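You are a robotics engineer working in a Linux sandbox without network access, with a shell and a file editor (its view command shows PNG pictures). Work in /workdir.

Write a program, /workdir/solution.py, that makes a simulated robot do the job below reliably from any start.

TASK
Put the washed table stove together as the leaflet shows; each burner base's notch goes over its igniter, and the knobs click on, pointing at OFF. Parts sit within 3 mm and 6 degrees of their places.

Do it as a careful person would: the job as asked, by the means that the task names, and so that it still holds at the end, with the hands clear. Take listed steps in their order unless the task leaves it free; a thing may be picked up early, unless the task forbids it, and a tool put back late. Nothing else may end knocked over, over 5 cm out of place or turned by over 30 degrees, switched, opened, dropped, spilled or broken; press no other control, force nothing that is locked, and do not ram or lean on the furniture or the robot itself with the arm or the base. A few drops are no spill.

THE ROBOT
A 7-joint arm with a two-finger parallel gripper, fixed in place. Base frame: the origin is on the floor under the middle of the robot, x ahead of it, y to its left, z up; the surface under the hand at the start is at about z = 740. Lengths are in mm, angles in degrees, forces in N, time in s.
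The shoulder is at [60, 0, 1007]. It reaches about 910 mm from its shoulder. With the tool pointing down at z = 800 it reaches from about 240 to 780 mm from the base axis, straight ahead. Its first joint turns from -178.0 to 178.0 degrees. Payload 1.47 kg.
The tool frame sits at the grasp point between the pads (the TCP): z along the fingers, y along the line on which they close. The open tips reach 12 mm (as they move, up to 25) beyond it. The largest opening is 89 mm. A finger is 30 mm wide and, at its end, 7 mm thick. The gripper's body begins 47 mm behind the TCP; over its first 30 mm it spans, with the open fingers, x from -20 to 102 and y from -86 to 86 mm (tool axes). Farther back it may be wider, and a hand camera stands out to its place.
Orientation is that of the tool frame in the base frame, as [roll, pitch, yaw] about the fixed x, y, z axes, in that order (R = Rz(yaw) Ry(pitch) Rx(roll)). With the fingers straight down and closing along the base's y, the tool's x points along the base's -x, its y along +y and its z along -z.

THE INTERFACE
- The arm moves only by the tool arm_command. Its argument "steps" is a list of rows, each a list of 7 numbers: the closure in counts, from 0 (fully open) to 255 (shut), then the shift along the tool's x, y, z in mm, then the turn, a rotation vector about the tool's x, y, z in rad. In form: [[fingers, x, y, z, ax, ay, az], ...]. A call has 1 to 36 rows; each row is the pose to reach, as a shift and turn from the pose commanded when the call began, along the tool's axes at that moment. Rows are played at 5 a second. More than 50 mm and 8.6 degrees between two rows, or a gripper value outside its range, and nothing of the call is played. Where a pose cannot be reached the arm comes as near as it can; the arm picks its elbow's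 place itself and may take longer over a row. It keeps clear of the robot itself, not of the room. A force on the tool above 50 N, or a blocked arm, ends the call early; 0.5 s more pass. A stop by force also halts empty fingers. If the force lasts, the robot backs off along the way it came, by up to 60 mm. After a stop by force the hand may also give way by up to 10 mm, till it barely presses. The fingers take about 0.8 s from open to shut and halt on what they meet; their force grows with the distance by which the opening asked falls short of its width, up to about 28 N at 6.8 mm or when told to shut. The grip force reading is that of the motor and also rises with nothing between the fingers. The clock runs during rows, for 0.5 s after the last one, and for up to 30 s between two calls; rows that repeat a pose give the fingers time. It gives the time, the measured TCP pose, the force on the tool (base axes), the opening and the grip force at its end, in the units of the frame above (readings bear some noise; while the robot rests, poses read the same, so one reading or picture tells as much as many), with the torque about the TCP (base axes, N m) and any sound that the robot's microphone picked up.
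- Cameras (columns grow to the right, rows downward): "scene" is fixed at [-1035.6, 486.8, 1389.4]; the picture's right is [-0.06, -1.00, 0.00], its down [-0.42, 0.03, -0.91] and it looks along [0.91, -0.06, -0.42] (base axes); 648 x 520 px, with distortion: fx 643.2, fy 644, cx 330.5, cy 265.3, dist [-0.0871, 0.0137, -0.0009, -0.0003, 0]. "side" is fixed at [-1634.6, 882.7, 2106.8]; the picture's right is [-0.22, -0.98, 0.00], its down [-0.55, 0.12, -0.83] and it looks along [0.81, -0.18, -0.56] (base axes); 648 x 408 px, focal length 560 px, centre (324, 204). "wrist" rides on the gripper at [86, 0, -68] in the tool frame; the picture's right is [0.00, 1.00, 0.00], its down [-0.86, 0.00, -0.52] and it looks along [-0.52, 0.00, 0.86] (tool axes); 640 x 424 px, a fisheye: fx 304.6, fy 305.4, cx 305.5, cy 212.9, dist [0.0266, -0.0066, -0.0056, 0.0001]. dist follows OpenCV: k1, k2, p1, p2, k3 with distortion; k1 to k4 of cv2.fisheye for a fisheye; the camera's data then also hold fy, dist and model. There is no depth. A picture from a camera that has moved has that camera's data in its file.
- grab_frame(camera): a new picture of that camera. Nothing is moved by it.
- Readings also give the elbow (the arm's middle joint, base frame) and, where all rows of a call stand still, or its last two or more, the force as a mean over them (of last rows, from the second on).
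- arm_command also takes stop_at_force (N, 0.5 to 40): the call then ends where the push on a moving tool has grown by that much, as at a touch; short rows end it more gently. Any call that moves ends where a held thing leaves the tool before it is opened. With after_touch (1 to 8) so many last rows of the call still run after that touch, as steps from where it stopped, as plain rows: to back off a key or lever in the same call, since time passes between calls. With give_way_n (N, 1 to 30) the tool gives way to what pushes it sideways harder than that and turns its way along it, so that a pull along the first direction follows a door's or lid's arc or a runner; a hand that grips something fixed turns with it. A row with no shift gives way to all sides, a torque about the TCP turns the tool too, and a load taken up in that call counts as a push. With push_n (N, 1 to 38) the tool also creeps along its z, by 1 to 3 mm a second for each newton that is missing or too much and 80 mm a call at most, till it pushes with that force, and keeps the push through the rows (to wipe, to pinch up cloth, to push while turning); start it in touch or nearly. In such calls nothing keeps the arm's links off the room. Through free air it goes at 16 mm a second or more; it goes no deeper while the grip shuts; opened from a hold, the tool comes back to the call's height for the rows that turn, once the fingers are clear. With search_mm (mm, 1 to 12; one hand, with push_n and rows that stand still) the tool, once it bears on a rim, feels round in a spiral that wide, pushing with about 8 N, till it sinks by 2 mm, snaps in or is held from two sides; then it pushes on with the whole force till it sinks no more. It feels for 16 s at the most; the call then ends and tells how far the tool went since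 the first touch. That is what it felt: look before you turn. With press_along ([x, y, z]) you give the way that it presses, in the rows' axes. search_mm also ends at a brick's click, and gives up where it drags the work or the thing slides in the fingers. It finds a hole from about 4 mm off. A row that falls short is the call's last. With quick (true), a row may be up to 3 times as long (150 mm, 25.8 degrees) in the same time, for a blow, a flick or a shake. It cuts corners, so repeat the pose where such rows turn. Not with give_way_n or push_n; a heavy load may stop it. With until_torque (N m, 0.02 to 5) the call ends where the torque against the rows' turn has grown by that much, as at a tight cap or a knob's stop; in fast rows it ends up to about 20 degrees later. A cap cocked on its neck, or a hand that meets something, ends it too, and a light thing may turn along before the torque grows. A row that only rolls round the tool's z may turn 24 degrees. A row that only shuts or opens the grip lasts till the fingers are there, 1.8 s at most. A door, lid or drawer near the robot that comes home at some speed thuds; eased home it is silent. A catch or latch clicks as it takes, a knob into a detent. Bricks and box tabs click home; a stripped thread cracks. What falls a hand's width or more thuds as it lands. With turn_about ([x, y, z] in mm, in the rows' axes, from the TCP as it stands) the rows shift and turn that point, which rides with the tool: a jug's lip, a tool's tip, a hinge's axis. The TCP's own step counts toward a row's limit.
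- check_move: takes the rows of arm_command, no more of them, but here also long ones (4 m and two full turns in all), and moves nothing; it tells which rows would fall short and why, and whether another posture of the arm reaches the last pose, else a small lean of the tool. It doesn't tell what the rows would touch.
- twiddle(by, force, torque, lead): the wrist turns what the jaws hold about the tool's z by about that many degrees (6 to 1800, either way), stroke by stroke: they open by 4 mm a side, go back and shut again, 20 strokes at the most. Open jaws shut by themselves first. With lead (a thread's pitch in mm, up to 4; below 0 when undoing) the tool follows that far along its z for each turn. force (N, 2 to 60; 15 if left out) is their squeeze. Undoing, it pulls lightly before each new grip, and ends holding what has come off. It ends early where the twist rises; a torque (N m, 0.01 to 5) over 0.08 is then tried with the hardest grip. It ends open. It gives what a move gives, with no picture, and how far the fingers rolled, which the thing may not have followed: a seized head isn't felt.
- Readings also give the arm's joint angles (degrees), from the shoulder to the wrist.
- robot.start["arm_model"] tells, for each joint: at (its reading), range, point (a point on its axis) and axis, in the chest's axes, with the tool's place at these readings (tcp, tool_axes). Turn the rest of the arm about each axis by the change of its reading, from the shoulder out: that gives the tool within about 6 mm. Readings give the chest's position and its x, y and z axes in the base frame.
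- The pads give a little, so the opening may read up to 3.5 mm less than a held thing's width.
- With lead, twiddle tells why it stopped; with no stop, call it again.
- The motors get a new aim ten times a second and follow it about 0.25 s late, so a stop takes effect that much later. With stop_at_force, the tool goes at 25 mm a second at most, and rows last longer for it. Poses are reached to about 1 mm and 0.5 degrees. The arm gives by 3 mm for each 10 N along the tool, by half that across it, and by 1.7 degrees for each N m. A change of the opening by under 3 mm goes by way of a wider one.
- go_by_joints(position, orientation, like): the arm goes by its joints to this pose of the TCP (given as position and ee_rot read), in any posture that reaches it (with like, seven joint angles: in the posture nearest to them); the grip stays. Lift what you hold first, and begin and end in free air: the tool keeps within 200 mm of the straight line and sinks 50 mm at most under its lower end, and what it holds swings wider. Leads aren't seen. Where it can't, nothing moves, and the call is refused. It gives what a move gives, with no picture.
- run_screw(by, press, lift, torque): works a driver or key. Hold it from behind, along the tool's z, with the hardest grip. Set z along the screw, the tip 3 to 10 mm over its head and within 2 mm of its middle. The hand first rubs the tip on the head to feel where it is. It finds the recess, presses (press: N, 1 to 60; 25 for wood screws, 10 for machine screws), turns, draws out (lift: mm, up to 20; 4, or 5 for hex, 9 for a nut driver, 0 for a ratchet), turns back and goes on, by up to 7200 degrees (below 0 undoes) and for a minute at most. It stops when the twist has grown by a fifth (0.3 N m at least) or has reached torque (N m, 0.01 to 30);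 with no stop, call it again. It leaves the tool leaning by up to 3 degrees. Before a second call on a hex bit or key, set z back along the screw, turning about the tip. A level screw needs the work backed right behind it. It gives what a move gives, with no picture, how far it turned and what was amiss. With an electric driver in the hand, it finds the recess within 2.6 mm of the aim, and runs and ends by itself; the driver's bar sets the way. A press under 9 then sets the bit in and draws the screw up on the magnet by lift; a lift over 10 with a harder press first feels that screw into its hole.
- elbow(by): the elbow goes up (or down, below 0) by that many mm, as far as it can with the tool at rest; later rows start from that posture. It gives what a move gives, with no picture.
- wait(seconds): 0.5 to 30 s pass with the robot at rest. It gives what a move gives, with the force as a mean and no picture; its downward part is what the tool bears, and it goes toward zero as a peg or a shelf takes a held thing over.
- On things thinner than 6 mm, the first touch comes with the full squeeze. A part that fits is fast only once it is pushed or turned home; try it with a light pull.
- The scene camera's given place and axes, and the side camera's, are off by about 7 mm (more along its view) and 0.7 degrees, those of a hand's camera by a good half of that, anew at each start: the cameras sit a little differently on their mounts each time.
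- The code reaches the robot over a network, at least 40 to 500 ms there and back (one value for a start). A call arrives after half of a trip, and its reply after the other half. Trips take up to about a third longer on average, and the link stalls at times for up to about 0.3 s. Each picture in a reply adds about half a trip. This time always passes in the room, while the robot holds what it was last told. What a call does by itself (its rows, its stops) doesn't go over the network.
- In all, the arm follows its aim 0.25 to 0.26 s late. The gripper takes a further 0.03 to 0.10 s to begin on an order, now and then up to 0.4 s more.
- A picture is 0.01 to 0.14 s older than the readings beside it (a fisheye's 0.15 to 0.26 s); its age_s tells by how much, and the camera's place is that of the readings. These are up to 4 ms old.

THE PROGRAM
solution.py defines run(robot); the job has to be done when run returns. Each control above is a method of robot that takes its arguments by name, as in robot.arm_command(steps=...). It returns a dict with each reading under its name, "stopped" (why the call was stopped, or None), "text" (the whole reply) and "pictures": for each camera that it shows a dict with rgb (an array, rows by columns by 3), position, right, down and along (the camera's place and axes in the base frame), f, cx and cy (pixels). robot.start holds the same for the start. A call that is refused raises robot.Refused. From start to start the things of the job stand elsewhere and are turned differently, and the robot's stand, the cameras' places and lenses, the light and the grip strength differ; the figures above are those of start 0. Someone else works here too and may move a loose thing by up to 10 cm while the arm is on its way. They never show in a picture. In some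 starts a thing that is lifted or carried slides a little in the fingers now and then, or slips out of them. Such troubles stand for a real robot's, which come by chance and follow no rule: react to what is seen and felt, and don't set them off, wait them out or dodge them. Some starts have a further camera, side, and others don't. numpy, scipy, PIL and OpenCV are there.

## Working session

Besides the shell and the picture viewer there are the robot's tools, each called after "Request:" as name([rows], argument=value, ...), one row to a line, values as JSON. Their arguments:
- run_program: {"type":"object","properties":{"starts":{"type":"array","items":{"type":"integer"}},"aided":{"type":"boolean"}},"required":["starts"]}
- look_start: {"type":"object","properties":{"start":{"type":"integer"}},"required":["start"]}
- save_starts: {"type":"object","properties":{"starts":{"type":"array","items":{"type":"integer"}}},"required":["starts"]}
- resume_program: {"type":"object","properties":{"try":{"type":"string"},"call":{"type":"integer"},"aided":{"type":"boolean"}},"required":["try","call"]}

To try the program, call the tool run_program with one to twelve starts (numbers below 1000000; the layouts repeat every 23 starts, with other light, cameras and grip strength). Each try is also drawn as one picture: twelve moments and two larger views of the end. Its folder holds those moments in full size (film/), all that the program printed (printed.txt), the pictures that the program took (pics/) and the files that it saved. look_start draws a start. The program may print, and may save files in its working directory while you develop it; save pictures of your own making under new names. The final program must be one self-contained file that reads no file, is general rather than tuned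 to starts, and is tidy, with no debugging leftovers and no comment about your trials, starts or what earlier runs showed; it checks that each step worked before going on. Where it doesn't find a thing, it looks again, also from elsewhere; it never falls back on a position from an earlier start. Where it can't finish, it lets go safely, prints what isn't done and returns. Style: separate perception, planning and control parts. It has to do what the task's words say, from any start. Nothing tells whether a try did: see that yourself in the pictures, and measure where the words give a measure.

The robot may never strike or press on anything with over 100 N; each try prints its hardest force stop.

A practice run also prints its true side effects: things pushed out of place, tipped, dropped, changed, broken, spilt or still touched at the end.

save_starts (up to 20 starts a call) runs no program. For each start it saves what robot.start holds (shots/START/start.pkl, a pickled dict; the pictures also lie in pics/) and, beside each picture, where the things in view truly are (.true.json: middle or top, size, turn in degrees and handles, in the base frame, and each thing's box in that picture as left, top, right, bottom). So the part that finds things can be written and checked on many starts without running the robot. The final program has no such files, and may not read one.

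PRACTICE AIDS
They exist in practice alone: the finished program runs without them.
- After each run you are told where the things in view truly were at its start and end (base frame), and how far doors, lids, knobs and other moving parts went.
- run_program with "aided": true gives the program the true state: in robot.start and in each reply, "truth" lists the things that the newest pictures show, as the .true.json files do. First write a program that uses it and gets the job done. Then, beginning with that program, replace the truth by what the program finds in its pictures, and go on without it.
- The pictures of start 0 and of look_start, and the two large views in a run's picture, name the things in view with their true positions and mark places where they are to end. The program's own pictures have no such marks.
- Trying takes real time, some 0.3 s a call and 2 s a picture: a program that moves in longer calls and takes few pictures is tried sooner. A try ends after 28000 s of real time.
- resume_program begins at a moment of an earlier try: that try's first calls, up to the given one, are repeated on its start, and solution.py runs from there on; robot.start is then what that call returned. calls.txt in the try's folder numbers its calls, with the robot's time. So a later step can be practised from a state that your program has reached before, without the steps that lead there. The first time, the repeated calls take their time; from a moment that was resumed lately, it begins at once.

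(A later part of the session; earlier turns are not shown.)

Request:
run_program(starts=[115,116,117,118,119,120,121,122,123,124,125,126])

```text
start 115: the program ran to its end; ended at 518 s after 284 calls; force stops 0; side effects: none; picture: runs/026_start115/film.png
truly, at the start (base frame, mm): table stove middle [297.0, 466.0, 783.0], turned -45.0 degrees; drip pan middle [-122.0, 671.0, 755.0], turned -167.0 degrees; large burner base middle [22.0, 627.0, 756.0], turned -156.0 degrees; large flame ring middle [136.0, 667.0, 754.0], turned -44.0 degrees; large burner cap middle [195.0, 727.0, 755.0], turned -44.0 degrees; wire grate middle [60.0, 792.0, 773.0], turned -44.0 degrees; drip pan middle [494.0, 127.0, 755.0], turned 51.0 degrees; small burner base middle [447.0, 244.0, 756.0], turned -22.0 degrees; small flame ring middle [656.0, 383.0, 746.0], turned -93.0 degrees; small burner cap middle [528.0, 283.0, 755.0], turned -135.0 degrees; wire grate middle [632.0, 223.0, 773.0], turned -47.0 degrees; gas knob middle [78.0, 446.0, 752.0], turned -161.0 degrees; gas knob middle [388.0, 189.0, 760.0], turned -77.0 degrees; small burner board middle [545.0, 204.0, 744.0], turned -47.0 degrees
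truly, at the end (base frame, mm): table stove middle [297.0, 466.0, 783.0], turned -45.0 degrees; drip pan middle [241.0, 548.0, 813.0], turned 164.0 degrees; large burner base middle [240.0, 548.0, 820.0], turned -46.0 degrees; large flame ring middle [240.0, 549.0, 829.0], turned -90.0 degrees; large burner cap middle [241.0, 548.0, 836.0], turned -60.0 degrees; wire grate middle [239.0, 548.0, 831.0], turned -135.0 degrees; drip pan middle [379.0, 411.0, 813.0], turned 81.0 degrees; small burner base middle [379.0, 410.0, 820.0], turned -45.0 degrees; small flame ring middle [379.0, 410.0, 829.0], turned -108.0 degrees; small burner cap middle [379.0, 411.0, 836.0], turned -60.0 degrees; wire grate middle [378.0, 410.0, 831.0], turned 45.0 degrees; gas knob middle [156.0, 464.0, 821.0], turned -45.0 degrees; gas knob middle [294.0, 325.0, 821.0], turned -45.0 degrees; table stove leaflet middle [536.0, 663.0, 873.0], turned -39.0 degrees; large burner board middle [39.0, 706.0, 744.0], turned -44.0 degrees; small burner board middle [545.0, 204.0, 744.0], turned -47.0 degrees
The stove is put together.

start 116: the program ran to its end; ended at 542 s after 276 calls; force stops 0; side effects: none; picture: runs/026_start116/film.png
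truly, at the start (base frame, mm): table stove middle [367.0, 396.0, 783.0], turned -45.0 degrees; drip pan middle [-10.0, 564.0, 755.0], turned 48.0 degrees; large burner base middle [146.0, 536.0, 756.0], turned -69.0 degrees; large flame ring middle [205.0, 597.0, 754.0], turned -44.0 degrees; large burner cap middle [264.0, 657.0, 755.0], turned -44.0 degrees; wire grate middle [130.0, 722.0, 773.0], turned -44.0 degrees; drip pan middle [551.0, 13.0, 755.0], turned -120.0 degrees; small burner base middle [512.0, 166.0, 756.0], turned -20.0 degrees; small flame ring middle [600.0, 276.0, 754.0], turned 97.0 degrees; small burner cap middle [726.0, 345.0, 747.0], turned 45.0 degrees; wire grate middle [787.0, 148.0, 771.0], turned -71.0 degrees; gas knob middle [73.0, 472.0, 760.0], turned 142.0 degrees; gas knob middle [291.0, 230.0, 752.0], turned -74.0 degrees; small burner board middle [612.0, 129.0, 744.0], turned -45.0 degrees
truly, at the end (base frame, mm): table stove middle [367.0, 396.0, 783.0], turned -45.0 degrees; drip pan middle [312.0, 478.0, 813.0], turned 18.0 degrees; large burner base middle [310.0, 478.0, 820.0], turned -45.0 degrees; large flame ring middle [311.0, 478.0, 829.0], turned -90.0 degrees; large burner cap middle [310.0, 479.0, 836.0], turned -60.0 degrees; wire grate middle [311.0, 479.0, 831.0], turned -45.0 degrees; drip pan middle [449.0, 339.0, 813.0], turned -91.0 degrees; small burner base middle [450.0, 339.0, 820.0], turned -46.0 degrees; small flame ring middle [450.0, 339.0, 829.0], turned 157.0 degrees; small burner cap middle [449.0, 339.0, 836.0], turned 31.0 degrees; wire grate middle [450.0, 339.0, 831.0], turned -45.0 degrees; gas knob middle [226.0, 393.0, 821.0], turned -45.0 degrees; gas knob middle [365.0,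 255.0, 821.0], turned -46.0 degrees; table stove leaflet middle [593.0, 609.0, 873.0], turned -32.0 degrees; large burner board middle [109.0, 636.0, 744.0], turned -44.0 degrees; small burner board middle [612.0, 129.0, 744.0], turned -45.0 degrees
The stove is put together.

start 117: the program ran to its end; ended at 527 s after 280 calls; force stops 0; side effects: none; picture: runs/026_start117/film.png
truly, at the start (base frame, mm): table stove middle [283.0, 452.0, 783.0], turned -46.0 degrees; drip pan middle [-96.0, 660.0, 755.0], turned -178.0 degrees; large burner base middle [33.0, 594.0, 756.0], turned 21.0 degrees; large flame ring middle [139.0, 675.0, 754.0], turned -45.0 degrees; large burner cap middle [198.0, 734.0, 755.0], turned -45.0 degrees; wire grate middle [64.0, 800.0, 773.0], turned -45.0 degrees; drip pan middle [608.0, 88.0, 755.0], turned -10.0 degrees; small burner base middle [461.0, 255.0, 756.0], turned 108.0 degrees; small flame ring middle [619.0, 418.0, 746.0], turned 74.0 degrees; small burner cap middle [564.0, 368.0, 755.0], turned -45.0 degrees; wire grate middle [678.0, 281.0, 773.0], turned 143.0 degrees; gas knob middle [-34.0, 549.0, 757.0], turned 169.0 degrees; gas knob middle [408.0, 102.0, 757.0], turned 140.0 degrees; large burner board middle [42.0, 714.0, 744.0], turned -45.0 degrees
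truly, at the end (base frame, mm): table stove middle [282.0, 452.0, 783.0], turned -46.0 degrees; drip pan middle [228.0, 537.0, 813.0], turned 152.0 degrees; large burner base middle [227.0, 536.0, 820.0], turned -47.0 degrees; large flame ring middle [228.0, 537.0, 829.0], turned -77.0 degrees; large burner cap middle [227.0, 537.0, 836.0], turned -31.0 degrees; wire grate middle [228.0, 538.0, 831.0], turned -46.0 degrees; drip pan middle [363.0, 394.0, 813.0], turned 33.0 degrees; small burner base middle [363.0, 395.0, 820.0], turned -46.0 degrees; small flame ring middle [363.0, 395.0, 829.0], turned -137.0 degrees; small burner cap middle [364.0, 395.0, 836.0], turned -16.0 degrees; wire grate middle [364.0, 395.0, 831.0], turned -137.0 degrees; gas knob middle [141.0, 453.0, 821.0], turned -45.0 degrees; gas knob middle [277.0, 311.0, 821.0], turned -47.0 degrees; table stove leaflet middle [488.0, 657.0, 873.0], turned -45.0 degrees; large burner board middle [43.0, 714.0, 744.0], turned -45.0 degrees; small burner board middle [544.0, 212.0, 744.0], turned -45.0 degrees
The stove is put together.

start 118: the program ran to its end; ended at 524 s after 281 calls; force stops 0; side effects: none; picture: runs/026_start118/film.png
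truly, at the start (base frame, mm): table stove middle [289.0, 461.0, 783.0], turned -44.0 degrees; drip pan middle [-91.0, 670.0, 755.0], turned -102.0 degrees; large burner base middle [78.0, 614.0, 756.0], turned -70.0 degrees; large flame ring middle [139.0, 675.0, 754.0], turned -45.0 degrees; large burner cap middle [198.0, 734.0, 755.0], turned -45.0 degrees; wire grate middle [64.0, 800.0, 773.0], turned -45.0 degrees; drip pan middle [506.0, 117.0, 755.0], turned -45.0 degrees; small burner base middle [445.0, 248.0, 756.0], turned -20.0 degrees; small flame ring middle [540.0, 279.0, 754.0], turned -73.0 degrees; small burner cap middle [611.0, 361.0, 755.0], turned 123.0 degrees; wire grate middle [677.0, 201.0, 773.0], turned -60.0 degrees; gas knob middle [-13.0, 553.0, 760.0], turned -136.0 degrees; gas knob middle [371.0, 198.0, 760.0], turned -142.0 degrees
truly, at the end (base frame, mm): table stove middle [289.0, 461.0, 783.0], turned -44.0 degrees; drip pan middle [231.0, 543.0, 813.0], turned -132.0 degrees; large burner base middle [231.0, 543.0, 820.0], turned -44.0 degrees; large flame ring middle [231.0, 543.0, 829.0], turned -89.0 degrees; large burner cap middle [231.0, 543.0, 836.0], turned -45.0 degrees; wire grate middle [231.0, 543.0, 831.0], turned 46.0 degrees; drip pan middle [373.0, 406.0, 813.0], turned 0.0 degrees; small burner base middle [372.0, 405.0, 820.0], turned -44.0 degrees; small flame ring middle [372.0, 406.0, 829.0], turned -24.0 degrees; small burner cap middle [371.0, 406.0, 836.0], turned 139.0 degrees; wire grate middle [371.0, 406.0, 831.0], turned 46.0 degrees; gas knob middle [148.0, 457.0, 821.0], turned -44.0 degrees; gas knob middle [288.0, 320.0, 821.0], turned -44.0 degrees; table stove leaflet middle [540.0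, 662.0, 873.0], turned -53.0 degrees; large burner board middle [42.0, 714.0, 744.0], turned -45.0 degrees; small burner board middle [544.0, 212.0, 744.0], turned -45.0 degrees
The stove is put together.

start 119: the program ran to its end; ended at 635 s after 280 calls; force stops 0; side effects: none; picture: runs/026_start119/film.png
truly, at the start (base frame, mm): table stove middle [540.0, 170.0, 783.0], turned -90.0 degrees; drip pan middle [441.0, 565.0, 755.0], turned -90.0 degrees; large burner base middle [490.0, 429.0, 756.0], turned -115.0 degrees; large flame ring middle [575.0, 429.0, 754.0], turned -90.0 degrees; large burner cap middle [659.0, 429.0, 755.0], turned -90.0 degrees; wire grate middle [611.0, 570.0, 773.0], turned -90.0 degrees; drip pan middle [391.0, -227.0, 755.0], turned 58.0 degrees; small burner base middle [512.0, -103.0, 756.0], turned 92.0 degrees; small flame ring middle [368.0, 79.0, 746.0], turned 73.0 degrees; small burner cap middle [659.0, -89.0, 755.0], turned -90.0 degrees; wire grate middle [684.0, -254.0, 772.0], turned 151.0 degrees; gas knob middle [376.0, 458.0, 760.0], turned -122.0 degrees; gas knob middle [360.0, -42.0, 752.0], turned -128.0 degrees; large burner board middle [535.0, 525.0, 744.0], turned -90.0 degrees
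truly, at the end (base frame, mm): table stove middle [539.0, 170.0, 783.0], turned -90.0 degrees; drip pan middle [558.0, 267.0, 813.0], turned -120.0 degrees; large burner base middle [557.0, 268.0, 820.0], turned -90.0 degrees; large flame ring middle [557.0, 268.0, 829.0], turned -135.0 degrees; large burner cap middle [558.0, 268.0, 836.0], turned -105.0 degrees; wire grate middle [557.0, 269.0, 831.0], turned 180.0 degrees; drip pan middle [558.0, 72.0, 813.0], turned 102.0 degrees; small burner base middle [558.0, 72.0, 820.0], turned -89.0 degrees; small flame ring middle [559.0, 73.0, 829.0], turned -93.0 degrees; small burner cap middle [558.0, 72.0, 836.0], turned -45.0 degrees; wire grate middle [558.0, 73.0, 831.0], turned -180.0 degrees; gas knob middle [438.0, 268.0, 821.0], turned -90.0 degrees; gas knob middle [438.0, 72.0, 821.0], turned -90.0 degrees; table stove leaflet middle [835.0, 119.0, 873.0], turned -84.0 degrees; small burner board middle [535.0, -185.0, 744.0], turned -90.0 degrees; large burner board middle [535.0, 525.0, 744.0], turned -90.0 degrees
The stove is put together.

start 120: the program ran to its end; ended at 543 s after 297 calls; force stops 0; side effects: none; picture: runs/026_start120/film.png
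truly, at the start (base frame, mm): table stove middle [367.0, 396.0, 783.0], turned -45.0 degrees; drip pan middle [-19.0, 583.0, 755.0], turned -144.0 degrees; large burner base middle [131.0, 555.0, 756.0], turned -148.0 degrees; large flame ring middle [209.0, 604.0, 754.0], turned -45.0 degrees; large burner cap middle [269.0, 663.0, 755.0], turned -45.0 degrees; wire grate middle [135.0, 729.0, 773.0], turned -45.0 degrees; drip pan middle [645.0, 67.0, 755.0], turned -31.0 degrees; small burner base middle [527.0, 161.0, 756.0], turned 66.0 degrees; small flame ring middle [304.0, 214.0, 746.0], turned 131.0 degrees; small burner cap middle [624.0, 292.0, 755.0], turned -43.0 degrees; wire grate middle [752.0, 257.0, 771.0], turned -135.0 degrees; gas knob middle [42.0, 488.0, 760.0], turned 128.0 degrees; gas knob middle [486.0, 65.0, 760.0], turned -81.0 degrees; small burner board middle [611.0, 136.0, 744.0], turned -43.0 degrees
truly, at the end (base frame, mm): table stove middle [367.0, 396.0, 783.0], turned -45.0 degrees; drip pan middle [311.0, 479.0, 813.0], turned -175.0 degrees; large burner base middle [311.0, 477.0, 820.0], turned -45.0 degrees; large flame ring middle [312.0, 478.0, 829.0], turned -91.0 degrees; large burner cap middle [312.0, 478.0, 836.0], turned -60.0 degrees; wire grate middle [312.0, 479.0, 831.0], turned -45.0 degrees; drip pan middle [451.0, 340.0, 813.0], turned 0.0 degrees; small burner base middle [450.0, 339.0, 820.0], turned -45.0 degrees; small flame ring middle [449.0, 339.0, 829.0], turned -35.0 degrees; small burner cap middle [448.0, 339.0, 836.0], turned 3.0 degrees; wire grate middle [450.0, 339.0, 831.0], turned -135.0 degrees; gas knob middle [226.0, 393.0, 821.0], turned -46.0 degrees; gas knob middle [365.0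, 255.0, 821.0], turned -45.0 degrees; table stove leaflet middle [596.0, 589.0, 873.0], turned -43.0 degrees; large burner board middle [113.0, 643.0, 744.0], turned -45.0 degrees; small burner board middle [611.0, 136.0, 744.0], turned -43.0 degrees
Trouble with the right small flame ring: it has slipped out.
The stove is put together.

start 121: the program ran to its end; ended at 566 s after 273 calls; force stops 0; side effects: none; picture: runs/026_start121/film.png
truly, at the start (base frame, mm): table stove middle [358.0, 383.0, 783.0], turned -44.0 degrees; drip pan middle [-11.0, 586.0, 755.0], turned 97.0 degrees; large burner base middle [149.0, 544.0, 756.0], turned -70.0 degrees; large flame ring middle [209.0, 604.0, 754.0], turned -45.0 degrees; large burner cap middle [269.0, 663.0, 755.0], turned -45.0 degrees; wire grate middle [135.0, 729.0, 773.0], turned -45.0 degrees; drip pan middle [574.0, 18.0, 755.0], turned 50.0 degrees; small burner base middle [513.0, 174.0, 756.0], turned -20.0 degrees; small flame ring middle [605.0, 208.0, 754.0], turned -9.0 degrees; small burner cap middle [644.0, 264.0, 755.0], turned 46.0 degrees; wire grate middle [770.0, 118.0, 772.0], turned -116.0 degrees; gas knob middle [59.0, 479.0, 760.0], turned 155.0 degrees; gas knob middle [457.0, 117.0, 760.0], turned -75.0 degrees
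truly, at the end (base frame, mm): table stove middle [358.0, 383.0, 783.0], turned -44.0 degrees; drip pan middle [301.0, 465.0, 813.0], turned 69.0 degrees; large burner base middle [301.0, 464.0, 820.0], turned -44.0 degrees; large flame ring middle [301.0, 464.0, 829.0], turned -89.0 degrees; large burner cap middle [301.0, 465.0, 836.0], turned -44.0 degrees; wire grate middle [301.0, 465.0, 831.0], turned -44.0 degrees; drip pan middle [442.0, 329.0, 813.0], turned 81.0 degrees; small burner base middle [442.0, 328.0, 820.0], turned -44.0 degrees; small flame ring middle [442.0, 328.0, 829.0], turned 7.0 degrees; small burner cap middle [443.0, 328.0, 836.0], turned 63.0 degrees; wire grate middle [442.0, 329.0, 831.0], turned -134.0 degrees; gas knob middle [217.0, 379.0, 821.0], turned -44.0 degrees; gas knob middle [358.0, 242.0, 821.0], turned -43.0 degrees; table stove leaflet middle [611.0, 587.0, 873.0], turned -39.0 degrees; small burner board middle [613.0, 138.0, 744.0], turned -45.0 degrees; large burner board middle [113.0, 643.0, 744.0], turned -45.0 degrees
The stove is put together.

start 122: the program ran to its end; ended at 508 s after 280 calls; force stops 0; side effects: none; picture: runs/026_start122/film.png
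truly, at the start (base frame, mm): table stove middle [539.0, 170.0, 783.0], turned -90.0 degrees; drip pan middle [396.0, 594.0, 755.0], turned 1.0 degrees; large burner base middle [490.0, 429.0, 756.0], turned -115.0 degrees; large flame ring middle [575.0, 429.0, 754.0], turned -90.0 degrees; large burner cap middle [659.0, 429.0, 755.0], turned -90.0 degrees; wire grate middle [611.0, 570.0, 773.0], turned -90.0 degrees; drip pan middle [425.0, -246.0, 755.0], turned -173.0 degrees; small burner base middle [525.0, -85.0, 756.0], turned -156.0 degrees; small flame ring middle [348.0, 164.0, 746.0], turned -45.0 degrees; small burner cap middle [760.0, -135.0, 747.0], turned 51.0 degrees; wire grate middle [602.0, -315.0, 773.0], turned 18.0 degrees; gas knob middle [355.0, 429.0, 752.0], turned -31.0 degrees; gas knob middle [401.0, -132.0, 760.0], turned -16.0 degrees; small burner board middle [525.0, -182.0, 744.0], turned -90.0 degrees
truly, at the end (base frame, mm): table stove middle [539.0, 170.0, 783.0], turned -90.0 degrees; drip pan middle [558.0, 269.0, 813.0], turned -30.0 degrees; large burner base middle [558.0, 268.0, 820.0], turned -90.0 degrees; large flame ring middle [558.0, 269.0, 829.0], turned -139.0 degrees; large burner cap middle [558.0, 270.0, 836.0], turned -105.0 degrees; wire grate middle [557.0, 269.0, 831.0], turned -90.0 degrees; drip pan middle [558.0, 72.0, 813.0], turned -129.0 degrees; small burner base middle [558.0, 72.0, 820.0], turned -90.0 degrees; small flame ring middle [557.0, 71.0, 829.0], turned -14.0 degrees; small burner cap middle [558.0, 71.0, 836.0], turned 155.0 degrees; wire grate middle [557.0, 73.0, 831.0], turned 90.0 degrees; gas knob middle [438.0, 268.0, 821.0], turned -90.0 degrees; gas knob middle [438.0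, 72.0, 821.0], turned -91.0 degrees; table stove leaflet middle [849.0, 134.0, 873.0], turned -90.0 degrees; small burner board middle [525.0, -182.0, 744.0], turned -90.0 degrees; large burner board middle [535.0, 525.0, 744.0], turned -90.0 degrees
The stove is put together.

start 123: the program ran to its end; ended at 586 s after 303 calls; force stops 0; side effects: none; picture: runs/026_start123/film.png
truly, at the start (base frame, mm): table stove middle [431.0, -403.0, 783.0], turned -135.0 degrees; drip pan middle [658.0, -1.0, 755.0], turned -12.0 degrees; large burner base middle [579.0, -184.0, 756.0], turned -160.0 degrees; large flame ring middle [399.0, -184.0, 746.0], turned 108.0 degrees; large burner cap middle [699.0, -304.0, 755.0], turned -135.0 degrees; wire grate middle [764.0, -171.0, 773.0], turned -135.0 degrees; drip pan middle [51.0, -613.0, 755.0], turned 8.0 degrees; small burner base middle [213.0, -551.0, 756.0], turned -110.0 degrees; small flame ring middle [273.0, -611.0, 754.0], turned -135.0 degrees; small burner cap middle [332.0, -670.0, 755.0], turned -135.0 degrees; wire grate middle [203.0, -825.0, 770.0], turned -6.0 degrees; gas knob middle [518.0, -88.0, 760.0], turned 65.0 degrees; gas knob middle [187.0, -489.0, 760.0], turned -133.0 degrees
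truly, at the end (base frame, mm): table stove middle [431.0, -403.0, 783.0], turned -135.0 degrees; drip pan middle [514.0, -347.0, 813.0], turned -43.0 degrees; large burner base middle [513.0, -346.0, 820.0], turned -136.0 degrees; large flame ring middle [513.0, -346.0, 829.0], turned 138.0 degrees; large burner cap middle [513.0, -346.0, 836.0], turned -150.0 degrees; wire grate middle [513.0, -347.0, 831.0], turned -135.0 degrees; drip pan middle [375.0, -486.0, 813.0], turned 37.0 degrees; small burner base middle [374.0, -486.0, 820.0], turned -135.0 degrees; small flame ring middle [374.0, -485.0, 829.0], turned -75.0 degrees; small burner cap middle [375.0, -485.0, 836.0], turned -105.0 degrees; wire grate middle [375.0, -484.0, 831.0], turned -45.0 degrees; gas knob middle [428.0, -262.0, 821.0], turned -134.0 degrees; gas knob middle [290.0, -400.0, 821.0], turned -135.0 degrees; table stove leaflet middle [654.0, -617.0, 873.0], turned -127.0 degrees; large burner board middle [679.0, -149.0, 744.0], turned -135.0 degrees; small burner board middle [177.0, -651.0, 744.0], turned -135.0 degrees
The stove is put together.

start 124: the program ran to its end; ended at 486 s after 275 calls; force stops 0; side effects: none; picture: runs/026_start124/film.png
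truly, at the start (base frame, mm): table stove middle [367.0, 396.0, 783.0], turned -45.0 degrees; drip pan middle [-13.0, 570.0, 755.0], turned -17.0 degrees; large burner base middle [149.0, 544.0, 756.0], turned -70.0 degrees; large flame ring middle [209.0, 604.0, 754.0], turned -45.0 degrees; large burner cap middle [269.0, 663.0, 755.0], turned -45.0 degrees; wire grate middle [135.0, 729.0, 773.0], turned -45.0 degrees; drip pan middle [598.0, -37.0, 755.0], turned -73.0 degrees; small burner base middle [524.0, 196.0, 756.0], turned -20.0 degrees; small flame ring middle [706.0, 330.0, 746.0], turned -165.0 degrees; small burner cap middle [635.0, 297.0, 755.0], turned -45.0 degrees; wire grate middle [779.0, 158.0, 771.0], turned 168.0 degrees; gas knob middle [124.0, 392.0, 752.0], turned 75.0 degrees; gas knob middle [472.0, 93.0, 760.0], turned -16.0 degrees
truly, at the end (base frame, mm): table stove middle [367.0, 396.0, 783.0], turned -45.0 degrees; drip pan middle [311.0, 479.0, 813.0], turned -44.0 degrees; large burner base middle [311.0, 478.0, 820.0], turned -45.0 degrees; large flame ring middle [312.0, 478.0, 829.0], turned -91.0 degrees; large burner cap middle [312.0, 477.0, 836.0], turned -60.0 degrees; wire grate middle [311.0, 478.0, 831.0], turned -45.0 degrees; drip pan middle [449.0, 339.0, 813.0], turned -27.0 degrees; small burner base middle [450.0, 340.0, 820.0], turned -46.0 degrees; small flame ring middle [450.0, 339.0, 829.0], turned -165.0 degrees; small burner cap middle [449.0, 339.0, 836.0], turned -30.0 degrees; wire grate middle [449.0, 339.0, 831.0], turned 135.0 degrees; gas knob middle [226.0, 393.0, 821.0], turned -46.0 degrees; gas knob middle [365.0, 255.0, 821.0], turned -45.0 degrees; table stove leaflet middle [572.0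, 595.0, 873.0], turned -44.0 degrees; small burner board middle [615.0, 141.0, 744.0], turned -45.0 degrees; large burner board middle [113.0, 643.0, 744.0], turned -45.0 degrees
The stove is put together.

start 125: the program ran to its end; ended at 597 s after 314 calls; force stops 0; side effects: none; picture: runs/026_start125/film.png
truly, at the start (base frame, mm): table stove middle [539.0, 20.0, 783.0], turned -90.0 degrees; drip pan middle [397.0, 432.0, 755.0], turned 91.0 degrees; large burner base middle [450.0, 284.0, 756.0], turned 65.0 degrees; large flame ring middle [575.0, 279.0, 754.0], turned -90.0 degrees; large burner cap middle [659.0, 279.0, 755.0], turned -90.0 degrees; wire grate middle [611.0, 420.0, 773.0], turned -90.0 degrees; drip pan middle [410.0, -367.0, 755.0], turned -35.0 degrees; small burner base middle [482.0, -240.0, 756.0], turned -139.0 degrees; small flame ring middle [360.0, -107.0, 746.0], turned -89.0 degrees; small burner cap middle [763.0, -236.0, 747.0], turned -147.0 degrees; wire grate middle [645.0, -473.0, 771.0], turned -129.0 degrees; gas knob middle [359.0, 217.0, 752.0], turned -106.0 degrees; gas knob middle [380.0, -238.0, 760.0], turned -137.0 degrees
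truly, at the end (base frame, mm): table stove middle [540.0, 20.0, 783.0], turned -90.0 degrees; drip pan middle [559.0, 119.0, 813.0], turned 47.0 degrees; large burner base middle [558.0, 119.0, 820.0], turned -90.0 degrees; large flame ring middle [558.0, 119.0, 829.0], turned -116.0 degrees; large burner cap middle [558.0, 118.0, 836.0], turned -105.0 degrees; wire grate middle [558.0, 118.0, 831.0], turned -90.0 degrees; drip pan middle [558.0, -77.0, 813.0], turned 11.0 degrees; small burner base middle [558.0, -78.0, 820.0], turned -90.0 degrees; small flame ring middle [558.0, -77.0, 829.0], turned -33.0 degrees; small burner cap middle [558.0, -78.0, 836.0], turned -27.0 degrees; wire grate middle [559.0, -77.0, 831.0], turned -90.0 degrees; gas knob middle [438.0, 118.0, 821.0], turned -90.0 degrees; gas knob middle [438.0, -78.0, 821.0], turned -89.0 degrees; table stove leaflet middle [821.0, 26.0, 873.0], turned -87.0 degrees; small burner board middle [535.0, -335.0, 744.0], turned -90.0 degrees; large burner board middle [535.0, 375.0, 744.0], turned -90.0 degrees
Trouble with the left large flame ring: it is no longer where it was.
Trouble with the right small flame ring: the arm was stopped in row 16: the held thing left the tool; the commanded pose is now the measured one.
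The stove is put together.

start 126: the program ran to its end; ended at 557 s after 287 calls; force stops 0; side effects: none; picture: runs/026_start126/film.png
truly, at the start (base frame, mm): table stove middle [332.0, 431.0, 783.0], turned -45.0 degrees; drip pan middle [-70.0, 627.0, 755.0], turned -154.0 degrees; large burner base middle [114.0, 579.0, 756.0], turned -70.0 degrees; large flame ring middle [174.0, 639.0, 754.0], turned -45.0 degrees; large burner cap middle [233.0, 699.0, 755.0], turned -45.0 degrees; wire grate middle [100.0, 764.0, 773.0], turned -45.0 degrees; drip pan middle [580.0, -4.0, 755.0], turned -19.0 degrees; small burner base middle [472.0, 164.0, 756.0], turned 152.0 degrees; small flame ring middle [295.0, 215.0, 746.0], turned 135.0 degrees; small burner cap middle [654.0, 395.0, 747.0], turned 129.0 degrees; wire grate middle [689.0, 211.0, 773.0], turned 15.0 degrees; gas knob middle [34.0, 472.0, 756.0], turned -41.0 degrees; gas knob middle [391.0, 124.0, 757.0], turned 19.0 degrees; small burner board middle [580.0, 177.0, 744.0], turned -45.0 degrees
truly, at the end (base frame, mm): table stove middle [332.0, 431.0, 783.0], turned -45.0 degrees; drip pan middle [275.0, 513.0, 813.0], turned 175.0 degrees; large burner base middle [276.0, 513.0, 820.0], turned -45.0 degrees; large flame ring middle [276.0, 514.0, 829.0], turned -90.0 degrees; large burner cap middle [276.0, 513.0, 836.0], turned -60.0 degrees; wire grate middle [275.0, 513.0, 831.0], turned 45.0 degrees; drip pan middle [414.0, 376.0, 813.0], turned 26.0 degrees; small burner base middle [414.0, 374.0, 820.0], turned -45.0 degrees; small flame ring middle [415.0, 375.0, 829.0], turned 165.0 degrees; small burner cap middle [415.0, 374.0, 836.0],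 turned -81.0 degrees; wire grate middle [415.0, 374.0, 831.0], turned 45.0 degrees; gas knob middle [191.0, 429.0, 821.0], turned -45.0 degrees; gas knob middle [330.0, 290.0, 821.0], turned -45.0 degrees; table stove leaflet middle [523.0, 622.0, 873.0], turned -45.0 degrees; small burner board middle [580.0, 177.0, 744.0], turned -45.0 degrees; large burner board middle [78.0, 679.0, 744.0], turned -45.0 degrees
The stove is put together.
```

```bash
cd /workdir; ls runs/026_start125 runs/026_start125/film; cat runs/026_start125/printed.txt; head -5 runs/026_start125/calls.txt; ls runs/026_start125/pics | tail -5
```

```text
runs/026_start125:
calls.txt
film
film.png
pics
printed.txt
solution.py

runs/026_start125/film:
00_0s.png
01_27s.png
02_65s.png
03_91s.png
04_117s.png
05_153s.png
06_196s.png
07_256s.png
08_325s.png
09_405s.png
10_505s.png
11_597s.png
Trouble with the left large flame ring: it is no longer where it was.
Trouble with the right small flame ring: the arm was stopped in row 16: the held thing left the tool; the commanded pose is now the measured one.
The stove is put together.
1 3.5 s go_by_joints
2 3.6 s grab_frame
3 5.9 s arm_command
4 6.0 s grab_frame
5 10.1 s arm_command
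350_wrist.png
352_wrist.json
352_wrist.png
356_wrist.json
356_wrist.png
```

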